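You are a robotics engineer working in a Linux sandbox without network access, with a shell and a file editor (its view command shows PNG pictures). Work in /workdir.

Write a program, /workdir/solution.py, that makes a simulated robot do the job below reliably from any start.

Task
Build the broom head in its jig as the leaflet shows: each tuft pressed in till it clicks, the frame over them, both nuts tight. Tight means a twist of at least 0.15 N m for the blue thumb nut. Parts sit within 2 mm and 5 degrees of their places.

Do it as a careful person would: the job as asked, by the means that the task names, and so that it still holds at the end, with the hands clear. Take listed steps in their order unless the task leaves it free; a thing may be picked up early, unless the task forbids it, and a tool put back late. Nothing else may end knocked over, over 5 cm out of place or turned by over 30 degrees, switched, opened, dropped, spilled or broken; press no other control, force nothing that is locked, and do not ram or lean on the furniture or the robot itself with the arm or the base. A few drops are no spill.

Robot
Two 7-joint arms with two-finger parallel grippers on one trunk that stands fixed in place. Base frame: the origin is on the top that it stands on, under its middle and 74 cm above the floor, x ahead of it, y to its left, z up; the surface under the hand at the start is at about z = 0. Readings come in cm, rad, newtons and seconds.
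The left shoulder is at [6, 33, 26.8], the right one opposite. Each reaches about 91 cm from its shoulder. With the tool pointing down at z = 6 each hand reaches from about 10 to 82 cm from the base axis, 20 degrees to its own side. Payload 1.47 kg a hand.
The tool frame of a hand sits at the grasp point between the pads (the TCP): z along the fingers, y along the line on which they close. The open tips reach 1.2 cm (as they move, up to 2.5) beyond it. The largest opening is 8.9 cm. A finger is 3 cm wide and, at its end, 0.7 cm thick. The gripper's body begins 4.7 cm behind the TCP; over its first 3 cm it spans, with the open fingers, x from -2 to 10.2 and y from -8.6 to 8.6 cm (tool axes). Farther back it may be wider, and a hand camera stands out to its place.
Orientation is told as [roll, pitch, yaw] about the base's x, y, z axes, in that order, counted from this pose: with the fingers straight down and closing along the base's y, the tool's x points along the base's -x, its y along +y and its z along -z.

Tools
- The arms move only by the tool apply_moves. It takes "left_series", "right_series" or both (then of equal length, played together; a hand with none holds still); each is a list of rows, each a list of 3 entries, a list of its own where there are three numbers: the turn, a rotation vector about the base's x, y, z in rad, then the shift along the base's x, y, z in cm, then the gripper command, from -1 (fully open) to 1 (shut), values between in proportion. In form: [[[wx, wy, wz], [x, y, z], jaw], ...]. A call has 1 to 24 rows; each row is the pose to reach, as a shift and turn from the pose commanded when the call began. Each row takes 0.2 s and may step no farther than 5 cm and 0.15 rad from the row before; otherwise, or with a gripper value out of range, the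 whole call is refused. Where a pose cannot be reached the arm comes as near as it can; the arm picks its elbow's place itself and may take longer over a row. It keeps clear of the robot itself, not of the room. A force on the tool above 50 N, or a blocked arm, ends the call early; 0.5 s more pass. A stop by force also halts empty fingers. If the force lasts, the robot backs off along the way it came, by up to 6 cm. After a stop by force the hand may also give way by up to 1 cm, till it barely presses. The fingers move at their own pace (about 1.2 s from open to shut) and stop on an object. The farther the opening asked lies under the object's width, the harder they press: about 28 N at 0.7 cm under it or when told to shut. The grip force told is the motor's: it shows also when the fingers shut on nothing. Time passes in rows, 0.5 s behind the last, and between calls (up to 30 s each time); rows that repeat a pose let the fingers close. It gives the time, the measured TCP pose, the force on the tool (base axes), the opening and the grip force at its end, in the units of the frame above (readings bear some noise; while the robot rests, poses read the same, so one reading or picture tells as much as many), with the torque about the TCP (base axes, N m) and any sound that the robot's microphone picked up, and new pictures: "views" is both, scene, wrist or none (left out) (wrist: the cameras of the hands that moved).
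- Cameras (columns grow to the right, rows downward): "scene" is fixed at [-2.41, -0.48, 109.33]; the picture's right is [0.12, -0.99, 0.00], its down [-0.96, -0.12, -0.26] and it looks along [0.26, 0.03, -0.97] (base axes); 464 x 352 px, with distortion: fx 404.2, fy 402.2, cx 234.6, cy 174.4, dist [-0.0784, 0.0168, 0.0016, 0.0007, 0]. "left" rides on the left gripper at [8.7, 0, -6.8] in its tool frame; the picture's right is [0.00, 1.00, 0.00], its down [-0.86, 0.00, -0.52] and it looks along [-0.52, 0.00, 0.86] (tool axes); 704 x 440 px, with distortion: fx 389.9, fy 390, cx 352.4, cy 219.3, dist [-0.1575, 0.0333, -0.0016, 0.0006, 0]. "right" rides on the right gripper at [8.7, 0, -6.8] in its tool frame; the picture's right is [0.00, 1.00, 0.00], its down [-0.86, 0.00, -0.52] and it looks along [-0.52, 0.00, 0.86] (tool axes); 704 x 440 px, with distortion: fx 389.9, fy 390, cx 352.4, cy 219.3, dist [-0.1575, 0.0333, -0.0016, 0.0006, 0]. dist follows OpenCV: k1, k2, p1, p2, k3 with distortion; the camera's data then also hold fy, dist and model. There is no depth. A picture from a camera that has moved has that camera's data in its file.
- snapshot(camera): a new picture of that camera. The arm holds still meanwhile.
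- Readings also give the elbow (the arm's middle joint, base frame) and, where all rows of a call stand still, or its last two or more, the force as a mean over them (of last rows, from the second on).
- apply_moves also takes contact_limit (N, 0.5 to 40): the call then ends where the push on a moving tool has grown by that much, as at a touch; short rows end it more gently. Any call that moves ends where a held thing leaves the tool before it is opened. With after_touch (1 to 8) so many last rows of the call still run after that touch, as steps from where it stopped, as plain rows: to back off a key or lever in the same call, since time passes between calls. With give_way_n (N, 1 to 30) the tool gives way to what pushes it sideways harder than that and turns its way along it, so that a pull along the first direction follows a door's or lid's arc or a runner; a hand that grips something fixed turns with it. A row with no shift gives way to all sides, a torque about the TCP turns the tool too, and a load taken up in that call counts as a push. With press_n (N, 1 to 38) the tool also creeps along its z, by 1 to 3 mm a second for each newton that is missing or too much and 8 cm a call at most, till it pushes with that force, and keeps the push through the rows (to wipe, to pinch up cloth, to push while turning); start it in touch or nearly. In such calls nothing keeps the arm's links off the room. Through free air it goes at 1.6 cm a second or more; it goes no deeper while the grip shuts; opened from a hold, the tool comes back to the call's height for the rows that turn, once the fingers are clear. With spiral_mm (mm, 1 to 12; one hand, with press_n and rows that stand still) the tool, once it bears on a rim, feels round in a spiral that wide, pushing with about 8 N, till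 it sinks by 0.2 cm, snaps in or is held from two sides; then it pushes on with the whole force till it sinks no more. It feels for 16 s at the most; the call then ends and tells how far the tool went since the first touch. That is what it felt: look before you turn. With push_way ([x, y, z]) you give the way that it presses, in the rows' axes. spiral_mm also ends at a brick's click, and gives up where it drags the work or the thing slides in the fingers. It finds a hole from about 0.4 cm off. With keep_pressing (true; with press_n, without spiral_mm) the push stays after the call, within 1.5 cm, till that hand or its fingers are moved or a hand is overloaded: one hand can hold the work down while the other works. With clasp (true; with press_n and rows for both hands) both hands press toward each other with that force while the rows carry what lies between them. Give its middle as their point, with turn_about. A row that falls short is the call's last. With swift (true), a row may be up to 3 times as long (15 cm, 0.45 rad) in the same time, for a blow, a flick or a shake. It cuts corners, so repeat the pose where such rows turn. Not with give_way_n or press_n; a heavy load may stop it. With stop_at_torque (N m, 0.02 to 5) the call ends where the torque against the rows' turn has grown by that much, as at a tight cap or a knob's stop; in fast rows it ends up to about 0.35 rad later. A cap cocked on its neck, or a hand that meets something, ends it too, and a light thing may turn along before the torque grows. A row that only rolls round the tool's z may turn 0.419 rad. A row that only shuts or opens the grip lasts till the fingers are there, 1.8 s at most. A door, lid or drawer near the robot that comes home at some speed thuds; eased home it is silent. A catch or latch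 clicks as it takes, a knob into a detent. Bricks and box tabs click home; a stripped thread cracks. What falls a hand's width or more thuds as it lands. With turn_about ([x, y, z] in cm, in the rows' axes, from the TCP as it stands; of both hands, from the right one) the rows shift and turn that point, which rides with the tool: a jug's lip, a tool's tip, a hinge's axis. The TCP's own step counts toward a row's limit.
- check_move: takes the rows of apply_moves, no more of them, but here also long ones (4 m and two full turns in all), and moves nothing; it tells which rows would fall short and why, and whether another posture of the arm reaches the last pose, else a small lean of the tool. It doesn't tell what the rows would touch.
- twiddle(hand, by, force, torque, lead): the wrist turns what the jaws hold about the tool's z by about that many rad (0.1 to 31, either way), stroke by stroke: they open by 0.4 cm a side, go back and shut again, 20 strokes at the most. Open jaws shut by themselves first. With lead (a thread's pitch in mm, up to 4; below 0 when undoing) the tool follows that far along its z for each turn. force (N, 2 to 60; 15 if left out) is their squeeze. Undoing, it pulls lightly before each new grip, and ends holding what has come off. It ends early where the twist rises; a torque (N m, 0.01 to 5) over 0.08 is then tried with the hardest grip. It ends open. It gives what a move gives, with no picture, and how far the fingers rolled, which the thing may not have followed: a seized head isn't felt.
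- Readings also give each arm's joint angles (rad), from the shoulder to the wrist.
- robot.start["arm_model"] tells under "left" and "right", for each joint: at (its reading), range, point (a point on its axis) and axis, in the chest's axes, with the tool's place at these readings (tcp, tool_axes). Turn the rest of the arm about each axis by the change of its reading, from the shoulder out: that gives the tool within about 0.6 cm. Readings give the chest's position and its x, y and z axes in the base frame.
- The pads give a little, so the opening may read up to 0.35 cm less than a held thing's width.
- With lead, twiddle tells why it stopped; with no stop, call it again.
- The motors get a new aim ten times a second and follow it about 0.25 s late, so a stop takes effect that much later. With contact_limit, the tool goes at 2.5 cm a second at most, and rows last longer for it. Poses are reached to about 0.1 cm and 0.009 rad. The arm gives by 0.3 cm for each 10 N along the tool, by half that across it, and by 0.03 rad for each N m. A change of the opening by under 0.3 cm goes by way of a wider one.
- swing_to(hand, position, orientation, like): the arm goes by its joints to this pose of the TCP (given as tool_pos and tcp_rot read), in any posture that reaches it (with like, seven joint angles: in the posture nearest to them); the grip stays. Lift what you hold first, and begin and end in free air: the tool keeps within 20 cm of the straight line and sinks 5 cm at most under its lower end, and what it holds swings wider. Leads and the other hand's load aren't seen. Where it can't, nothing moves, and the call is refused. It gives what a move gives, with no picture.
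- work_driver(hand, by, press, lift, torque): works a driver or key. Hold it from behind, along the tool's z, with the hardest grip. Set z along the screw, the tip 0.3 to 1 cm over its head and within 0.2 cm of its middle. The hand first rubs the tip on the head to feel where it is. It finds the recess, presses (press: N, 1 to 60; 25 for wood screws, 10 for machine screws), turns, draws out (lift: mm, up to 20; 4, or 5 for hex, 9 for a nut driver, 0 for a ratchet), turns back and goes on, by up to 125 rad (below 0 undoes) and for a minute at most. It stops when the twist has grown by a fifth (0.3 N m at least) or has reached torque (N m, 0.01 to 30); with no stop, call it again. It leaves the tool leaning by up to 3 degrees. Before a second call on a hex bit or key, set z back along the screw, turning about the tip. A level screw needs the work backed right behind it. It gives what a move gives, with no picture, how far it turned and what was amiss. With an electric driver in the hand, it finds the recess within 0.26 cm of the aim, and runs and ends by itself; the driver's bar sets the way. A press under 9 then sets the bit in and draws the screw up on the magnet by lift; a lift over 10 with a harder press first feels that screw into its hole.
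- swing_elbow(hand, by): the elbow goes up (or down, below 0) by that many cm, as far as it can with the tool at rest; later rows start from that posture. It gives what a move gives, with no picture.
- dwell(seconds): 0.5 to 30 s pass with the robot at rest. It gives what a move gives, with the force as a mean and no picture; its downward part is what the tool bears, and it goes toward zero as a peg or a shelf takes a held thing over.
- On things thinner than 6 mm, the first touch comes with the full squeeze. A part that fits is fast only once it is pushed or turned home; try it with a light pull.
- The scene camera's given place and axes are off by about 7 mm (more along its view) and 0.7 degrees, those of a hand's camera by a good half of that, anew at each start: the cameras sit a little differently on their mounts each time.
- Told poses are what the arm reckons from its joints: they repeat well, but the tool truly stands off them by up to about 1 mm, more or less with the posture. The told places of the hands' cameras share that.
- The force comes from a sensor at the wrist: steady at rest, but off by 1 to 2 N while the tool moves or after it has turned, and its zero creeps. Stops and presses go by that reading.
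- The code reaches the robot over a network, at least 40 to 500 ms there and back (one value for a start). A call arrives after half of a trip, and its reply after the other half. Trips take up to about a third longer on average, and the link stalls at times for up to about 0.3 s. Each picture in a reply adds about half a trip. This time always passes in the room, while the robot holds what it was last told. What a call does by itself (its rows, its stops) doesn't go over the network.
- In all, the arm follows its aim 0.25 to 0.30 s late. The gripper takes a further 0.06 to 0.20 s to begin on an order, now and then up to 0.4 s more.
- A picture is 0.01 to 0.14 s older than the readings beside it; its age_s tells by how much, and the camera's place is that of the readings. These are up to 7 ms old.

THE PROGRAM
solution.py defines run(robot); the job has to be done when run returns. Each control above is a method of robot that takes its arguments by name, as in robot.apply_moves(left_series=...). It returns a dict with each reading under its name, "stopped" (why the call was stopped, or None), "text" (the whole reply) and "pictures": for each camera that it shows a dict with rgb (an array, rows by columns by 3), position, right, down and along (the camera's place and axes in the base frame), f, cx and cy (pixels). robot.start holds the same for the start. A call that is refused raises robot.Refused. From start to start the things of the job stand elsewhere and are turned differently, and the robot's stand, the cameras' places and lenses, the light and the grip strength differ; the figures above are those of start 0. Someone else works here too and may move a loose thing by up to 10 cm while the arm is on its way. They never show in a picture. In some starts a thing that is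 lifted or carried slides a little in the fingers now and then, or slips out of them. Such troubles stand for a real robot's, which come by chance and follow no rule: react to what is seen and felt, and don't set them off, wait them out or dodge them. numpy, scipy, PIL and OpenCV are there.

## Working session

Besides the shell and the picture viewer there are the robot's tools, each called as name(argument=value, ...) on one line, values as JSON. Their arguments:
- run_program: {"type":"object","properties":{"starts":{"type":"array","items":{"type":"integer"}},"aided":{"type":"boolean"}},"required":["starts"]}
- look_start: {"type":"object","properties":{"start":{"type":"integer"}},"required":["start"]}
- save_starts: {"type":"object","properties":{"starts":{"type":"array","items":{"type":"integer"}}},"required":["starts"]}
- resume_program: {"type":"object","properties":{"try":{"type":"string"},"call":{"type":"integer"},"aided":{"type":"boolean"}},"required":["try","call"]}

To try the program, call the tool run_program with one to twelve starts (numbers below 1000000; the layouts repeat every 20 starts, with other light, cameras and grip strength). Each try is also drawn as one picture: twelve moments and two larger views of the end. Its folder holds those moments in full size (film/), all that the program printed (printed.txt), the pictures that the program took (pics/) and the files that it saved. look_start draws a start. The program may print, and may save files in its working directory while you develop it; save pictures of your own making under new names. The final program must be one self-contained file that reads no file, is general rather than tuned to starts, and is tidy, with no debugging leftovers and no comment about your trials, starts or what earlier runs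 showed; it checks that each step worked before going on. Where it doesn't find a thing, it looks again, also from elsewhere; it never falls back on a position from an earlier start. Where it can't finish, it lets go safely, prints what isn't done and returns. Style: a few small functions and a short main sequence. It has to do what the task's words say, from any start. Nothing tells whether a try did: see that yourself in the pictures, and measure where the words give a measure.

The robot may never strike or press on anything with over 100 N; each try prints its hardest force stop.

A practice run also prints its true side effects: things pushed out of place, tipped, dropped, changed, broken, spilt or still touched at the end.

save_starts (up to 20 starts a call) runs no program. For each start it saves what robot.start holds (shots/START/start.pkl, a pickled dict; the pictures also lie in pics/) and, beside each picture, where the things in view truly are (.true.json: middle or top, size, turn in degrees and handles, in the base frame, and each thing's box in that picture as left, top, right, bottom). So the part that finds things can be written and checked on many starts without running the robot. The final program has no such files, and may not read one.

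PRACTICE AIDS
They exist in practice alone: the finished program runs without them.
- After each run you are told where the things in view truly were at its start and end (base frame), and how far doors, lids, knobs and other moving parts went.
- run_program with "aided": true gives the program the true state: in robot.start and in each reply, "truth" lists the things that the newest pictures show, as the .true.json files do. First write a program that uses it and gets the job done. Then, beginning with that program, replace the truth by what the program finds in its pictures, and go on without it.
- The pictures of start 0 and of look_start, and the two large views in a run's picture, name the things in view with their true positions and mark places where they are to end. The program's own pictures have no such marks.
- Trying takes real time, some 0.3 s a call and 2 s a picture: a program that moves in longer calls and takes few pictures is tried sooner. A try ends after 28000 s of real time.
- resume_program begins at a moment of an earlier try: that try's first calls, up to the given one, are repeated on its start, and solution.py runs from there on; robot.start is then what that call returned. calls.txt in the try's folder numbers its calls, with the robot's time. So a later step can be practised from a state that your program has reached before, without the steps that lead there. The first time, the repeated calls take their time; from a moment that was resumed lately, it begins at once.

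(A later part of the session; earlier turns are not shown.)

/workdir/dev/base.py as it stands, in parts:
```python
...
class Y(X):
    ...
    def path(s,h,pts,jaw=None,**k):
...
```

run_program(starts=[120,121,122,123,124,125,126,127,128,129], aided=false)

```text
start 120: the program ran to its end; ended at 2171 s after 1367 calls; force stops 0; side effects: none; picture: runs/021_start120/film.png
truly, at the start (base frame, cm): white clamp frame middle [30.0, 5.0, 3.4], turned -90.0 degrees; black bristle tuft middle [35.4, 35.3, 5.2], turned 90.0 degrees; black bristle tuft middle [33.7, 48.1, 4.3], turned 87.0 degrees; black bristle tuft middle [47.2, 26.4, 5.2], turned -54.0 degrees; black bristle tuft middle [48.4, 31.8, 5.2], turned 124.0 degrees; yellow bristle tuft middle [52.8, -24.7, 4.3], turned 98.0 degrees; yellow bristle tuft middle [19.1, -28.9, 4.3], turned 97.0 degrees; yellow bristle tuft middle [33.6, -38.0, 4.3], turned -116.0 degrees; yellow bristle tuft middle [23.3, -22.0, 4.3], turned -117.0 degrees; blue thumb nut middle [43.6, 22.9, 1.2], turned -178.0 degrees; blue thumb nut middle [50.7, -17.7, 1.0], turned -61.0 degrees; red broom block middle [39.5, 5.0, 6.7], turned -90.0 degrees; yellow tuft board middle [37.5, -25.5, 1.0], turned -90.0 degrees; broom jig middle [35.5, 5.0, 3.4], turned -90.0 degrees; black tuft board middle [38.9, 34.3, 1.0], turned -91.0 degrees; broom head leaflet middle [62.3, 12.6, 13.3], turned -90.0 degrees
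truly, at the end (base frame, cm): white clamp frame middle [39.3, 4.8, 8.9], turned -90.0 degrees; black bristle tuft middle [39.4, 13.9, 11.2], turned -90.0 degrees; black bristle tuft middle [39.4, 11.3, 11.2], turned 90.0 degrees; blue thumb nut middle [39.5, 19.0, 10.5], turned 80.0 degrees; orange t-shirt middle [41.1, 67.9, 3.5], its own corners (two of the hem, then the upper outer ends) [[38.3, 64.5, 0.6], [39.4, 70.3, 0.5], [37.9, 76.5, 0.5], [44.8, 63.1, 0.5]], the middle of its top edge [42.7, 73.5, 2.6], 20% lying open; blue washing tub middle [40.0, 68.0, 3.5], turned -90.0 degrees; dish cloth middle [11.6, 69.4, 0.0], its own corners [[-1.1, 82.4, 0.1], [-1.6, 57.5, 0.1], [23.7, 56.8, 0.1], [24.1, 81.7, 0.1]], 100% lying open; black tuft board middle [38.9, 34.3, 1.0], turned -91.0 degrees
Trouble with a thumb nut: it slid down the stud and its thread does not take, so it has to be turned over
The broom head is built.

start 121: the program ran to its end; ended at 1817 s after 1064 calls; force stops 0; side effects: none; picture: runs/021_start121/film.png
truly, at the start (base frame, cm): white clamp frame middle [30.0, 5.0, 3.4], turned -90.0 degrees; black bristle tuft middle [33.8, 37.9, 5.2], turned 23.0 degrees; black bristle tuft middle [21.6, 24.8, 4.3], turned 124.0 degrees; black bristle tuft middle [43.5, 48.3, 4.3], turned 126.0 degrees; black bristle tuft middle [21.7, 40.7, 4.3], turned -100.0 degrees; yellow bristle tuft middle [52.2, -18.9, 4.3], turned -137.0 degrees; yellow bristle tuft middle [29.1, -39.1, 4.3], turned -105.0 degrees; yellow bristle tuft middle [52.7, -27.8, 4.3], turned 55.0 degrees; yellow bristle tuft middle [43.9, -26.5, 5.2], turned -80.0 degrees; blue thumb nut middle [43.3, 28.1, 1.9], turned 134.0 degrees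; blue thumb nut middle [21.7, -1.4, 1.0], turned -158.0 degrees; red broom block middle [39.5, 5.0, 6.7], turned -90.0 degrees; broom jig middle [35.5, 5.0, 3.4], turned -90.0 degrees; broom head leaflet middle [62.6, 10.3, 13.3], turned -96.0 degrees; black tuft board middle [37.5, 35.5, 1.0], turned -90.0 degrees; yellow tuft board middle [37.5, -25.5, 1.0], turned -90.0 degrees
truly, at the end (base frame, cm): white clamp frame middle [39.4, 5.1, 8.9], turned -91.0 degrees; black bristle tuft middle [39.4, -4.0, 11.2], turned -91.0 degrees; black bristle tuft middle [39.5, 11.6, 11.2], turned -91.0 degrees; black bristle tuft middle [39.4, -1.4, 11.2], turned -90.0 degrees; black bristle tuft middle [39.5, 14.2, 11.2], turned -90.0 degrees; yellow bristle tuft middle [39.4, 1.2, 11.2], turned -90.0 degrees; yellow bristle tuft middle [39.5, 9.0, 11.2], turned 90.0 degrees; yellow bristle tuft middle [39.5, 6.4, 11.2], turned 90.0 degrees; yellow bristle tuft middle [39.5, 3.8, 11.2], turned 89.0 degrees; blue thumb nut middle [39.4, -9.1, 10.5], turned -161.0 degrees; blue thumb nut middle [39.6, 19.3, 10.5], turned -30.0 degrees; orange t-shirt middle [41.1, 67.9, 3.5], its own corners (two of the hem, then the upper outer ends) [[38.3, 64.5, 0.6], [39.4, 70.3, 0.5], [37.9, 76.5, 0.5], [44.8, 63.1, 0.5]], the middle of its top edge [42.7, 73.5, 2.6], 20% lying open; blue washing tub middle [40.0, 68.0, 3.5], turned -90.0 degrees; black tuft board middle [37.5, 35.5, 1.0], turned -90.0 degrees; yellow tuft board middle [37.5, -25.5, 1.0], turned -90.0 degrees
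The broom head is built.

start 122: the program ran to its end; ended at 1730 s after 1111 calls; force stops 0; side effects: none; picture: runs/021_start122/film.png
truly, at the start (base frame, cm): white clamp frame middle [30.0, -5.0, 3.4], turned -90.0 degrees; black bristle tuft middle [22.7, 17.5, 4.3], turned 72.0 degrees; black bristle tuft middle [38.9, 17.7, 5.2], turned -86.0 degrees; black bristle tuft middle [51.7, 34.4, 4.3], turned 140.0 degrees; black bristle tuft middle [33.5, 31.0, 5.2], turned -95.0 degrees; yellow bristle tuft middle [46.5, -33.9, 5.2], turned -108.0 degrees; yellow bristle tuft middle [33.4, -32.1, 5.2], turned 2.0 degrees; yellow bristle tuft middle [28.5, -41.7, 5.2], turned -90.0 degrees; yellow bristle tuft middle [23.1, -32.2, 4.3], turned 58.0 degrees; blue thumb nut middle [21.5, 25.1, 1.0], turned -76.0 degrees; blue thumb nut middle [47.8, -39.0, 1.9], turned -90.0 degrees; red broom block middle [39.5, -5.0, 6.7], turned -90.0 degrees; broom jig middle [35.5, -5.0, 3.4], turned -90.0 degrees; yellow tuft board middle [37.5, -35.5, 1.0], turned -90.0 degrees; broom head leaflet middle [61.5, -10.8, 13.3], turned -88.0 degrees; black tuft board middle [37.5, 25.5, 1.0], turned -90.0 degrees
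truly, at the end (base frame, cm): white clamp frame middle [39.5, -5.1, 8.9], turned -90.0 degrees; black bristle tuft middle [39.5, 4.1, 11.2], turned 90.0 degrees; black bristle tuft middle [39.5, 1.5, 11.2], turned -91.0 degrees; blue thumb nut middle [39.5, 9.2, 10.5], turned 48.0 degrees; orange t-shirt middle [41.1, 57.9, 3.5], its own corners (two of the hem, then the upper outer ends) [[38.3, 54.5, 0.6], [39.4, 60.3, 0.5], [37.9, 66.5, 0.5], [44.8, 53.1, 0.5]], the middle of its top edge [42.7, 63.5, 2.6], 20% lying open; blue washing tub middle [40.0, 58.0, 3.5], turned -90.0 degrees; dish cloth middle [11.6, 59.4, 0.0], its own corners [[-1.2, 72.4, 0.1], [-1.6, 47.5, 0.1], [23.7, 46.8, 0.1], [24.1, 71.7, 0.1]], 100% lying open; yellow tuft board middle [37.5, -35.5, 1.0], turned -90.0 degrees; black tuft board middle [37.5, 25.5, 1.0], turned -90.0 degrees
The broom head is built.

start 123: the program ran to its end; ended at 1734 s after 1216 calls; force stops 0; side effects: none; picture: runs/021_start123/film.png
truly, at the start (base frame, cm): white clamp frame middle [30.0, -5.0, 3.4], turned -90.0 degrees; black bristle tuft middle [50.6, 7.6, 4.3], turned -149.0 degrees; black bristle tuft middle [42.3, 36.4, 4.3], turned 147.0 degrees; black bristle tuft middle [22.3, 31.0, 4.3], turned 17.0 degrees; black bristle tuft middle [34.7, 39.5, 4.3], turned -177.0 degrees; yellow bristle tuft middle [51.3, -9.0, 4.3], turned -176.0 degrees; yellow bristle tuft middle [50.9, -27.1, 4.3], turned 9.0 degrees; yellow bristle tuft middle [52.9, -33.1, 1.2], turned 44.0 degrees; yellow bristle tuft middle [50.2, -48.8, 4.3], turned 0.0 degrees; blue thumb nut middle [29.8, 27.1, 1.9], turned 75.0 degrees; blue thumb nut middle [20.9, -7.6, 1.0], turned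 -94.0 degrees; red broom block middle [39.5, -5.0, 6.7], turned -90.0 degrees; yellow tuft board middle [37.5, -35.5, 1.0], turned -90.0 degrees; broom jig middle [35.5, -5.0, 3.4], turned -90.0 degrees; broom head leaflet middle [64.0, -5.0, 13.3], turned -90.0 degrees; black tuft board middle [37.7, 23.6, 1.0], turned -90.0 degrees
truly, at the end (base frame, cm): white clamp frame middle [39.5, -4.9, 8.9], turned -90.0 degrees; black bristle tuft middle [39.5, 1.5, 11.2], turned 90.0 degrees; black bristle tuft middle [39.5, -11.5, 11.2], turned 90.0 degrees; black bristle tuft middle [39.6, 4.1, 11.2], turned 90.0 degrees; black bristle tuft middle [39.5, -14.1, 11.2], turned -90.0 degrees; yellow bristle tuft middle [39.5, -8.9, 11.2], turned 90.0 degrees; yellow bristle tuft middle [39.5, -3.7, 11.2], turned -90.0 degrees; yellow bristle tuft middle [39.5, -1.1, 11.2], turned -91.0 degrees; yellow bristle tuft middle [39.5, -6.3, 11.2], turned 90.0 degrees; blue thumb nut middle [39.4, -19.2, 10.5], turned -49.0 degrees; blue thumb nut middle [39.6, 9.2, 10.5], turned 47.0 degrees; orange t-shirt middle [41.1, 57.9, 3.5], its own corners (two of the hem, then the upper outer ends) [[38.3, 54.5, 0.6], [39.4, 60.3, 0.5], [37.9, 66.5, 0.5], [44.8, 53.1, 0.5]], the middle of its top edge [42.7, 63.5, 2.6], 20% lying open; blue washing tub middle [40.0, 58.0, 3.5], turned -90.0 degrees; dish cloth middle [11.6, 59.4, 0.0], its own corners [[-1.2, 72.4, 0.1], [-1.6, 47.5, 0.1], [23.7, 46.8, 0.1], [24.1, 71.7, 0.1]], 100% lying open; yellow tuft board middle [37.5, -35.5, 1.0], turned -90.0 degrees; black tuft board middle [37.7, 23.6, 1.0], turned -90.0 degrees
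The broom head is built.

start 124: the program ran to its end; ended at 1685 s after 1173 calls; force stops 0; side effects: none; picture: runs/021_start124/film.png
truly, at the start (base frame, cm): white clamp frame middle [25.0, 10.0, 3.4], turned -90.0 degrees; black bristle tuft middle [23.5, 35.3, 5.2], turned -47.0 degrees; black bristle tuft middle [32.3, 51.6, 4.3], turned 6.0 degrees; black bristle tuft middle [45.9, 44.8, 4.3], turned -54.0 degrees; black bristle tuft middle [31.9, 32.2, 5.2], turned -134.0 degrees; yellow bristle tuft middle [11.7, 6.8, 4.3], turned -12.0 degrees; yellow bristle tuft middle [44.9, -34.9, 4.3], turned 114.0 degrees; yellow bristle tuft middle [8.6, -18.6, 4.3], turned 85.0 degrees; yellow bristle tuft middle [37.5, -10.4, 4.3], turned -67.0 degrees; blue thumb nut middle [15.3, 23.9, 1.0], turned 114.0 degrees; blue thumb nut middle [46.1, -27.8, 1.0], turned 109.0 degrees; red broom block middle [34.5, 10.0, 6.7], turned -90.0 degrees; broom head leaflet middle [58.9, 18.0, 13.3], turned -89.0 degrees; broom jig middle [30.5, 10.0, 3.4], turned -90.0 degrees; yellow tuft board middle [32.5, -20.5, 1.0], turned -90.0 degrees; black tuft board middle [32.5, 40.5, 1.0], turned -90.0 degrees
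truly, at the end (base frame, cm): white clamp frame middle [34.4, 10.0, 8.9], turned -90.0 degrees; black bristle tuft middle [34.5, 19.1, 11.2], turned -91.0 degrees; black bristle tuft middle [34.4, 0.9, 11.2], turned -90.0 degrees; black bristle tuft middle [34.4, 3.5, 11.2], turned 90.0 degrees; black bristle tuft middle [34.5, 16.5, 11.2], turned -90.0 degrees; yellow bristle tuft middle [34.4, 6.1, 11.2], turned -90.0 degrees; yellow bristle tuft middle [34.5, 8.7, 11.2], turned 90.0 degrees; yellow bristle tuft middle [34.5, 13.9, 11.2], turned -90.0 degrees; yellow bristle tuft middle [34.5, 11.3, 11.2], turned 90.0 degrees; blue thumb nut middle [34.4, -4.2, 10.5], turned 1.0 degrees; blue thumb nut middle [34.5, 24.2, 10.5], turned -95.0 degrees; orange t-shirt middle [36.1, 72.9, 3.5], its own corners (two of the hem, then the upper outer ends) [[33.3, 69.5, 0.6], [34.4, 75.3, 0.5], [32.9, 81.5, 0.5], [39.8, 68.1, 0.5]], the middle of its top edge [37.7, 78.5, 2.6], 20% lying open; blue washing tub middle [35.0, 73.0, 3.5], turned -90.0 degrees; black tuft board middle [32.5, 40.5, 1.0], turned -90.0 degrees; yellow tuft board middle [32.5, -20.5, 1.0], turned -90.0 degrees; dish cloth middle [6.6, 74.4, 0.0], its own corners [[-6.2, 87.4, 0.1], [-6.6, 62.5, 0.1], [18.6, 61.8, 0.1], [19.1, 86.7, 0.1]], 100% lying open
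The broom head is built.

start 125: the program ran to its end; ended at 1879 s after 1106 calls; force stops 0; side effects: none; picture: runs/021_start125/film.png
truly, at the start (base frame, cm): white clamp frame middle [30.0, -5.0, 3.4], turned -90.0 degrees; black bristle tuft middle [51.4, 16.8, 4.3], turned -175.0 degrees; black bristle tuft middle [34.8, 25.4, 5.2], turned -49.0 degrees; black bristle tuft middle [15.1, 16.9, 4.3], turned 171.0 degrees; black bristle tuft middle [24.9, 18.3, 4.3], turned -62.0 degrees; yellow bristle tuft middle [51.0, -19.3, 4.3], turned -15.0 degrees; yellow bristle tuft middle [40.5, -24.7, 5.2], turned -99.0 degrees; yellow bristle tuft middle [22.0, -44.6, 1.2], turned 32.0 degrees; yellow bristle tuft middle [19.9, -11.5, 4.3], turned 41.0 degrees; blue thumb nut middle [27.6, 31.0, 1.9], turned 106.0 degrees; blue thumb nut middle [32.8, -27.5, 1.9], turned 155.0 degrees; yellow tuft board middle [37.6, -32.5, 1.0], turned -88.0 degrees; red broom block middle [39.5, -5.0, 6.7], turned -90.0 degrees; broom jig middle [35.5, -5.0, 3.4], turned -90.0 degrees; broom head leaflet middle [64.6, -5.5, 13.3], turned -90.0 degrees; black tuft board middle [37.7, 26.9, 1.0], turned -92.0 degrees
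truly, at the end (base frame, cm): white clamp frame middle [39.5, -5.0, 8.9], turned -91.0 degrees; black bristle tuft middle [39.4, -14.1, 11.2], turned -90.0 degrees; black bristle tuft middle [39.4, -11.5, 11.2], turned -91.0 degrees; black bristle tuft middle [39.5, 4.1, 11.2], turned -90.0 degrees; black bristle tuft middle [39.5, 1.5, 11.2], turned 89.0 degrees; yellow bristle tuft middle [39.5, -3.7, 11.2], turned -90.0 degrees; yellow bristle tuft middle [39.4, -6.3, 11.2], turned -91.0 degrees; yellow bristle tuft middle [39.5, -1.1, 11.2], turned -91.0 degrees; yellow bristle tuft middle [39.4, -8.9, 11.2], turned -90.0 degrees; blue thumb nut middle [39.3, -19.2, 10.5], turned -76.0 degrees; blue thumb nut middle [39.6, 9.2, 10.5], turned -42.0 degrees; orange t-shirt middle [41.1, 57.9, 3.5], its own corners (two of the hem, then the upper outer ends) [[38.3, 54.5, 0.6], [39.4, 60.3, 0.5], [37.9, 66.5, 0.5], [44.8, 53.1, 0.5]], the middle of its top edge [42.7, 63.5, 2.6], 20% lying open; blue washing tub middle [40.0, 58.0, 3.5], turned -90.0 degrees; dish cloth middle [11.6, 59.4, 0.0], its own corners [[-1.2, 72.4, 0.1], [-1.6, 47.5, 0.1], [23.7, 46.8, 0.1], [24.1, 71.7, 0.1]], 100% lying open; black tuft board middle [37.7, 26.9, 1.0], turned -92.0 degrees; yellow tuft board middle [37.6, -32.5, 1.0], turned -88.0 degrees
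The broom head is built.

start 126: the program ran to its end; ended at 2170 s after 1446 calls; force stops 0; side effects: none; picture: runs/021_start126/film.png
truly, at the start (base frame, cm): white clamp frame middle [25.0, 10.0, 3.4], turned -90.0 degrees; black bristle tuft middle [42.4, 30.1, 4.3], turned -112.0 degrees; black bristle tuft middle [38.0, 53.3, 4.3], turned 67.0 degrees; black bristle tuft middle [24.0, 48.5, 5.2], turned -3.0 degrees; black bristle tuft middle [18.3, 34.1, 4.3], turned -130.0 degrees; yellow bristle tuft middle [17.8, -20.9, 4.3], turned -20.0 degrees; yellow bristle tuft middle [23.2, -10.5, 4.3], turned 61.0 degrees; yellow bristle tuft middle [47.3, -17.4, 4.3], turned 151.0 degrees; yellow bristle tuft middle [48.2, -29.9, 4.3], turned 134.0 degrees; blue thumb nut middle [35.0, 31.0, 1.5], turned -14.0 degrees; blue thumb nut middle [29.3, -34.5, 1.0], turned 5.0 degrees; red broom block middle [34.5, 10.0, 6.7], turned -90.0 degrees; broom jig middle [30.5, 10.0, 3.4], turned -90.0 degrees; broom head leaflet middle [58.0, 15.0, 13.3], turned -91.0 degrees; yellow tuft board middle [32.5, -20.5, 1.0], turned -90.0 degrees; black tuft board middle [32.5, 40.5, 1.0], turned -90.0 degrees
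truly, at the end (base frame, cm): white clamp frame middle [34.4, 10.2, 8.9], turned -90.0 degrees; black bristle tuft middle [34.4, 1.0, 11.2], turned 90.0 degrees; black bristle tuft middle [34.4, 3.6, 11.2], turned 90.0 degrees; black bristle tuft middle [34.5, 16.6, 11.2], turned 89.0 degrees; black bristle tuft middle [34.5, 19.2, 11.2], turned -90.0 degrees; yellow bristle tuft middle [34.5, 14.0, 11.2], turned -91.0 degrees; yellow bristle tuft middle [34.4, 6.2, 11.2], turned -90.0 degrees; yellow bristle tuft middle [34.5, 11.4, 11.2], turned 90.0 degrees; yellow bristle tuft middle [34.5, 8.8, 11.2], turned -91.0 degrees; blue thumb nut middle [34.4, -4.1, 10.5], turned 14.0 degrees; blue thumb nut middle [34.5, 24.3, 10.5], turned -123.0 degrees; orange t-shirt middle [36.1, 72.9, 3.5], its own corners (two of the hem, then the upper outer ends) [[33.3, 69.5, 0.6], [34.4, 75.3, 0.5], [32.9, 81.5, 0.5], [39.8, 68.1, 0.5]], the middle of its top edge [37.7, 78.5, 2.6], 20% lying open; blue washing tub middle [35.0, 73.0, 3.5], turned -90.0 degrees; black tuft board middle [32.5, 40.5, 1.0], turned -90.0 degrees; yellow tuft board middle [32.5, -20.5, 1.0], turned -90.0 degrees; dish cloth middle [6.6, 74.4, 0.0], its own corners [[-6.1, 87.4, 0.1], [-6.6, 62.5, 0.1], [18.7, 61.8, 0.1], [19.1, 86.7, 0.1]], 100% lying open
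Trouble with a yellow tuft: it does not go in
Trouble with a thumb nut: the fingers missed it
The broom head is built.

start 127: the program ran to its end; ended at 1865 s after 1220 calls; force stops 0; side effects: none; picture: runs/021_start127/film.png
truly, at the start (base frame, cm): white clamp frame middle [30.0, 15.0, 3.4], turned -90.0 degrees; black bristle tuft middle [21.4, 34.2, 4.3], turned -54.0 degrees; black bristle tuft middle [29.1, 42.1, 5.2], turned -29.0 degrees; black bristle tuft middle [50.5, 44.8, 4.3], turned 87.0 degrees; black bristle tuft middle [44.5, 56.2, 4.3], turned -67.0 degrees; yellow bristle tuft middle [23.0, -7.2, 4.3], turned 65.0 degrees; yellow bristle tuft middle [43.9, -16.1, 5.2], turned -109.0 degrees; yellow bristle tuft middle [37.5, -30.3, 4.3], turned -114.0 degrees; yellow bristle tuft middle [33.9, -22.3, 5.2], turned -38.0 degrees; blue thumb nut middle [21.9, 50.8, 1.0], turned 28.0 degrees; blue thumb nut middle [35.1, -5.0, 1.0], turned -89.0 degrees; red broom block middle [39.5, 15.0, 6.7], turned -90.0 degrees; broom jig middle [35.5, 15.0, 3.4], turned -90.0 degrees; yellow tuft board middle [37.5, -15.5, 1.0], turned -90.0 degrees; black tuft board middle [37.5, 45.5, 1.0], turned -90.0 degrees
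truly, at the end (base frame, cm): white clamp frame middle [39.4, 14.8, 8.9], turned -90.0 degrees; black bristle tuft middle [39.5, 24.0, 11.2], turned -90.0 degrees; black bristle tuft middle [39.5, 21.4, 11.2], turned 90.0 degrees; black bristle tuft middle [39.5, 5.8, 11.2], turned 90.0 degrees; black bristle tuft middle [39.5, 8.4, 11.2], turned 90.0 degrees; yellow bristle tuft middle [39.5, 16.2, 11.2], turned 90.0 degrees; yellow bristle tuft middle [39.5, 13.6, 11.2], turned -90.0 degrees; yellow bristle tuft middle [39.5, 11.0, 11.2], turned 90.0 degrees; yellow bristle tuft middle [39.5, 18.8, 11.2], turned 90.0 degrees; blue thumb nut middle [39.5, 0.7, 10.5], turned -31.0 degrees; blue thumb nut middle [39.5, 29.1, 10.5], turned -32.0 degrees; black tuft board middle [37.5, 45.5, 1.0], turned -90.0 degrees; orange t-shirt middle [41.1, 77.9, 3.5], its own corners (two of the hem, then the upper outer ends) [[38.3, 74.5, 0.6], [39.4, 80.3, 0.5], [37.9, 86.5, 0.5], [44.8, 73.1, 0.5]], the middle of its top edge [42.7, 83.5, 2.6], 20% lying open; blue washing tub middle [40.0, 78.0, 3.5], turned -90.0 degrees; yellow tuft board middle [37.5, -15.5, 1.0], turned -90.0 degrees
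Trouble with a yellow tuft: it does not go in
The broom head is built.

start 128: the program ran to its end; ended at 1687 s after 1181 calls; force stops 0; side effects: none; picture: runs/021_start128/film.png
truly, at the start (base frame, cm): white clamp frame middle [30.0, 5.0, 3.4], turned -90.0 degrees; black bristle tuft middle [38.5, 24.8, 4.3], turned 121.0 degrees; black bristle tuft middle [29.5, 42.1, 5.2], turned -37.0 degrees; black bristle tuft middle [35.8, 36.4, 5.2], turned 91.0 degrees; black bristle tuft middle [22.3, 27.2, 4.3], turned 115.0 degrees; yellow bristle tuft middle [48.7, 9.6, 4.3], turned -4.0 degrees; yellow bristle tuft middle [21.7, -29.8, 4.3], turned -34.0 degrees; yellow bristle tuft middle [46.6, -24.0, 5.2], turned 92.0 degrees; yellow bristle tuft middle [31.3, -37.3, 4.3], turned 176.0 degrees; blue thumb nut middle [50.2, 45.5, 1.0], turned -77.0 degrees; blue thumb nut middle [49.0, -3.3, 1.0], turned 62.0 degrees; red broom block middle [39.5, 5.0, 6.7], turned -90.0 degrees; broom jig middle [35.5, 5.0, 3.4], turned -90.0 degrees; yellow tuft board middle [37.5, -25.5, 1.0], turned -90.0 degrees; broom head leaflet middle [62.4, -1.8, 13.3], turned -90.0 degrees; black tuft board middle [37.5, 35.5, 1.0], turned -90.0 degrees
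truly, at the end (base frame, cm): white clamp frame middle [39.5, 4.9, 8.9], turned -90.0 degrees; black bristle tuft middle [39.5, 11.5, 11.2], turned 90.0 degrees; black bristle tuft middle [39.4, -4.1, 11.2], turned -90.0 degrees; black bristle tuft middle [39.4, -1.5, 11.2], turned 90.0 degrees; black bristle tuft middle [39.5, 14.1, 11.2], turned 90.0 degrees; yellow bristle tuft middle [39.5, 8.9, 11.2], turned 90.0 degrees; yellow bristle tuft middle [39.4, 1.1, 11.2], turned -90.0 degrees; yellow bristle tuft middle [39.5, 3.7, 11.2], turned 90.0 degrees; yellow bristle tuft middle [39.5, 6.3, 11.2], turned -90.0 degrees; blue thumb nut middle [39.4, -9.2, 10.5], turned -52.0 degrees; orange t-shirt middle [41.1, 67.9, 3.5], its own corners (two of the hem, then the upper outer ends) [[38.3, 64.5, 0.6], [39.4, 70.3, 0.5], [37.9, 76.5, 0.5], [44.8, 63.1, 0.5]], the middle of its top edge [42.7, 73.5, 2.6], 20% lying open; blue washing tub middle [40.0, 68.0, 3.5], turned -90.0 degrees; dish cloth middle [11.6, 69.4, 0.0], its own corners [[-1.2, 82.4, 0.1], [-1.6, 57.5, 0.1], [23.6, 56.8, 0.1], [24.1, 81.7, 0.1]], 100% lying open; black tuft board middle [37.5, 35.5, 1.0], turned -90.0 degrees; yellow tuft board middle [37.5, -25.5, 1.0], turned -90.0 degrees
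Trouble with a thumb nut: the right hand was stopped in row 3 (right hand): the held thing left the tool; the commanded pose is now the measured one
The broom head is built.

start 129: the program ran to its end; ended at 2925 s after 2019 calls; force stops 0; side effects: none; picture: runs/021_start129/film.png
truly, at the start (base frame, cm): white clamp frame middle [25.0, 0.0, 3.4], turned -90.0 degrees; black bristle tuft middle [34.3, 32.3, 5.2], turned 175.0 degrees; black bristle tuft middle [17.4, 27.7, 4.3], turned 75.0 degrees; black bristle tuft middle [19.2, 21.1, 4.3], turned -51.0 degrees; black bristle tuft middle [37.2, 40.4, 4.3], turned 153.0 degrees; yellow bristle tuft middle [45.9, -43.4, 4.3], turned 128.0 degrees; yellow bristle tuft middle [17.5, -30.3, 4.3], turned 172.0 degrees; yellow bristle tuft middle [22.1, -36.1, 5.2], turned -157.0 degrees; yellow bristle tuft middle [49.8, -26.5, 1.6], turned -87.0 degrees; blue thumb nut middle [46.9, 44.1, 1.0], turned 57.0 degrees; blue thumb nut middle [33.1, -42.4, 1.0], turned 83.0 degrees; red broom block middle [34.5, 0.0, 6.7], turned -90.0 degrees; broom head leaflet middle [58.0, 2.9, 13.3], turned -91.0 degrees; broom jig middle [30.5, 0.0, 3.4], turned -90.0 degrees; yellow tuft board middle [32.5, -30.5, 1.0], turned -90.0 degrees; black tuft board middle [32.5, 30.5, 1.0], turned -90.0 degrees
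truly, at the end (base frame, cm): white clamp frame middle [34.5, 0.1, 8.9], turned -90.0 degrees; black bristle tuft middle [34.5, -6.4, 11.2], turned 90.0 degrees; black bristle tuft middle [34.5, 9.2, 11.2], turned -90.0 degrees; black bristle tuft middle [34.5, 6.6, 11.2], turned 90.0 degrees; black bristle tuft middle [34.5, -9.0, 11.2], turned 90.0 degrees; yellow bristle tuft middle [34.5, -1.2, 11.2], turned -90.0 degrees; yellow bristle tuft middle [34.5, 4.0, 11.2], turned 90.0 degrees; yellow bristle tuft middle [34.5, 1.4, 11.2], turned 89.0 degrees; yellow bristle tuft middle [34.5, -3.8, 11.2], turned 90.0 degrees; blue thumb nut middle [34.5, 14.3, 10.5], turned 98.0 degrees; blue thumb nut middle [34.5, -14.1, 10.5], turned 149.0 degrees; orange t-shirt middle [36.1, 62.9, 3.5], its own corners (two of the hem, then the upper outer ends) [[33.3, 59.5, 0.6], [34.4, 65.3, 0.5], [32.9, 71.5, 0.5], [39.8, 58.1, 0.5]], the middle of its top edge [37.7, 68.5, 2.6], 20% lying open; blue washing tub middle [35.0, 63.0, 3.5], turned -90.0 degrees; dish cloth middle [6.6, 64.4, 0.0], its own corners [[-6.2, 77.4, 0.1], [-6.6, 52.5, 0.1], [18.6, 51.8, 0.1], [19.1, 76.7, 0.1]], 100% lying open; black tuft board middle [32.5, 30.5, 1.0], turned -90.0 degrees; yellow tuft board middle [32.5, -30.5, 1.0], turned -90.0 degrees
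Trouble with a yellow tuft: the right hand did not get there. stopped (right hand): the held thing left the tool; the commanded pose is now the measured one
Trouble with a yellow tuft: the right hand was stopped in row 6 (right hand): the held thing left the tool; the commanded pose is now the measured one
Trouble with a yellow tuft: the right hand was stopped in row 7 (right hand): the held thing left the tool; the commanded pose is now the measured one
Trouble with a yellow tuft: the right arm refused a move: it found no way there; nothing moved
The broom head is built.
```

```bash
cd /workdir; ls runs/021_start120 runs/021_start120/film; ls runs/021_start120/pics | tail -6; tail -32 runs/021_start120/calls.txt | cut -c1-260
```

```text
runs/021_start120:
calls.txt
film
film.png
pics
printed.txt
solution.py

runs/021_start120/film:
00_0s.png
01_47s.png
02_93s.png
03_179s.png
04_288s.png
05_471s.png
06_769s.png
07_951s.png
08_1171s.png
09_1442s.png
10_1776s.png
11_2171s.png
941_right.json
941_right.png
946_right.json
946_right.png
960_right.json
960_right.png
1336 2125.4 s apply_moves
1337 2126.9 s apply_moves
1338 2128.7 s apply_moves
1339 2129.7 s apply_moves
1340 2130.6 s apply_moves
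1341 2131.6 s apply_moves
1342 2132.5 s apply_moves
1343 2133.5 s apply_moves
1344 2134.4 s apply_moves
1345 2135.4 s apply_moves
1346 2136.3 s apply_moves
1347 2137.5 s apply_moves
1348 2139.2 s apply_moves
1349 2140.6 s apply_moves
1350 2146.6 s swing_to
1351 2147.5 s apply_moves
1352 2149.5 s apply_moves
1353 2149.7 s snapshot
1354 2152.5 s swing_to
1355 2153.5 s apply_moves
1356 2154.4 s apply_moves
1357 2154.6 s snapshot
1358 2157.2 s swing_to
1359 2158.2 s apply_moves
1360 2159.1 s apply_moves
1361 2159.3 s snapshot
1362 2162.2 s swing_to
1363 2163.1 s apply_moves
1364 2164.0 s apply_moves
1365 2164.3 s snapshot
1366 2170.0 s swing_to
1367 2170.9 s apply_moves
```

View /workdir/runs/021_start120/film.png

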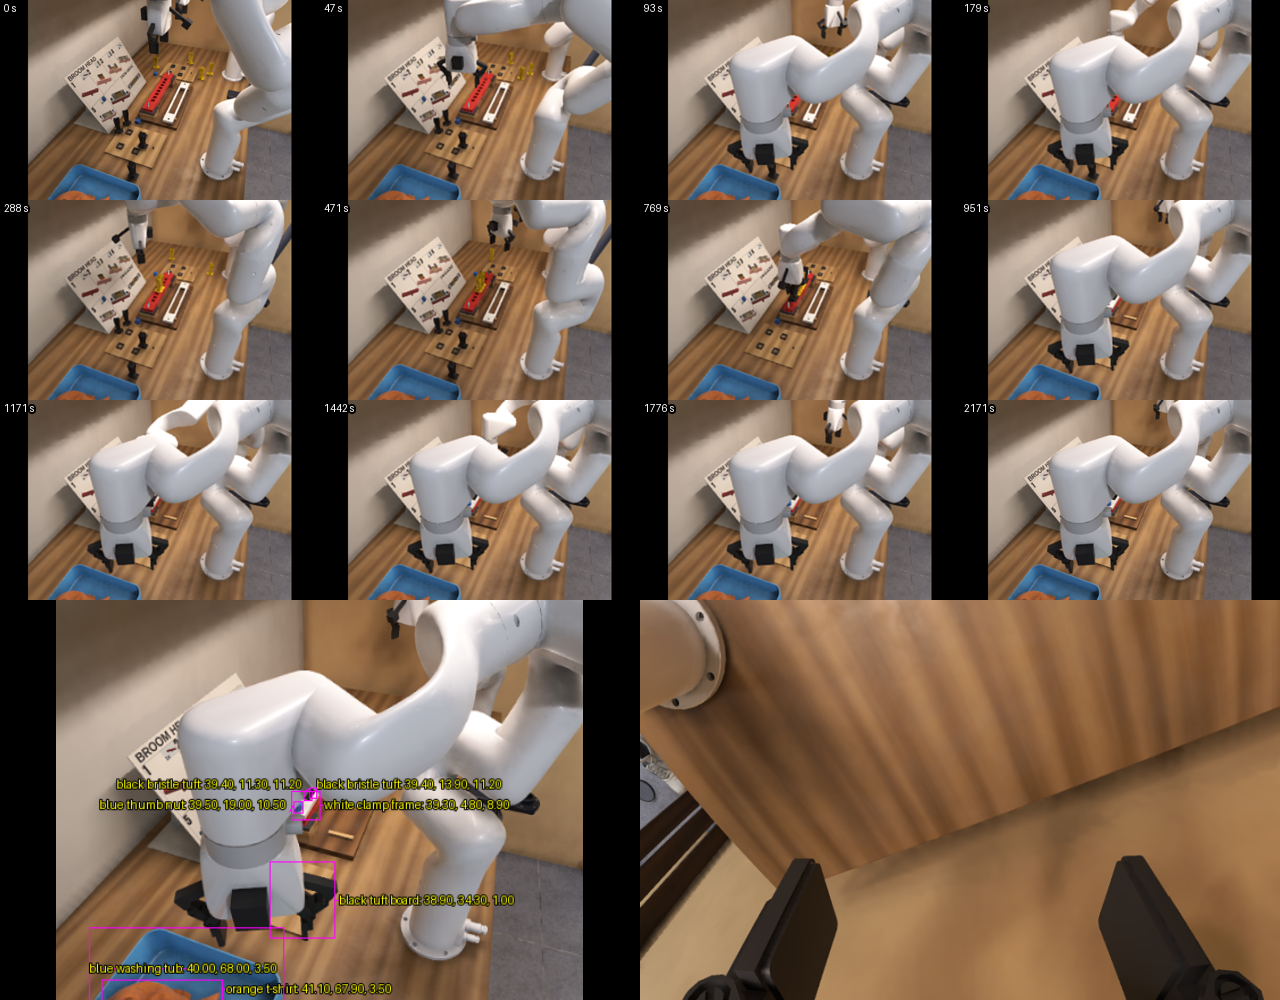

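```bash
cd /workdir && cat > dev/t42.py <<'E'
import cv2,glob,sys,os,numpy as np
def last(run,k): return sorted([f for f in glob.glob(f'/workdir/runs/{run}/pics/*.png')],key=lambda f:int(os.path.basename(f).split('_')[0]))[-k:]
def sheet(name,items,cols,sc):
    ims=[]
    for f in items:
        im=cv2.resize(cv2.imread(f),None,fx=sc,fy=sc,interpolation=cv2.INTER_AREA); cv2.putText(im,f.split('start')[1][:3]+' '+os.path.basename(f)[:-4],(5,22),0,.7,(0,255,0),2); ims.append(im)
    while len(ims)%cols: ims.append(ims[0]*0)
    cv2.imwrite(f'/workdir/v/{name}.png',np.vstack([np.hstack(ims[i:i+cols]) for i in range(0,len(ims),cols)]))
if __name__=='__main__':
    sheet('a',[f for s in (120,122,128) for f in last(f'021_start{s}',4)],4,.7)
    sheet('b',[last(f'021_start{s}',4)[0] for s in (121,123,124,125,126,127,129)],3,.75)
E
python3 dev/t42.py; head -c 700 runs/021_start120/pics/946_right.json
```

```text
{"position": [26.5, -4.85, 15.59], "right": [0.1141, -0.9935, -0.0017], "down": [-0.8488, -0.0983, 0.5195], "along": [-0.5163, -0.0578, -0.8544], "f": 389.9, "cx": 352.4, "cy": 219.3, "fy": 390.0, "dist": [-0.1575, 0.0333, -0.0016, 0.0006, 0], "model": "radial", "age_s": 0.028}
```

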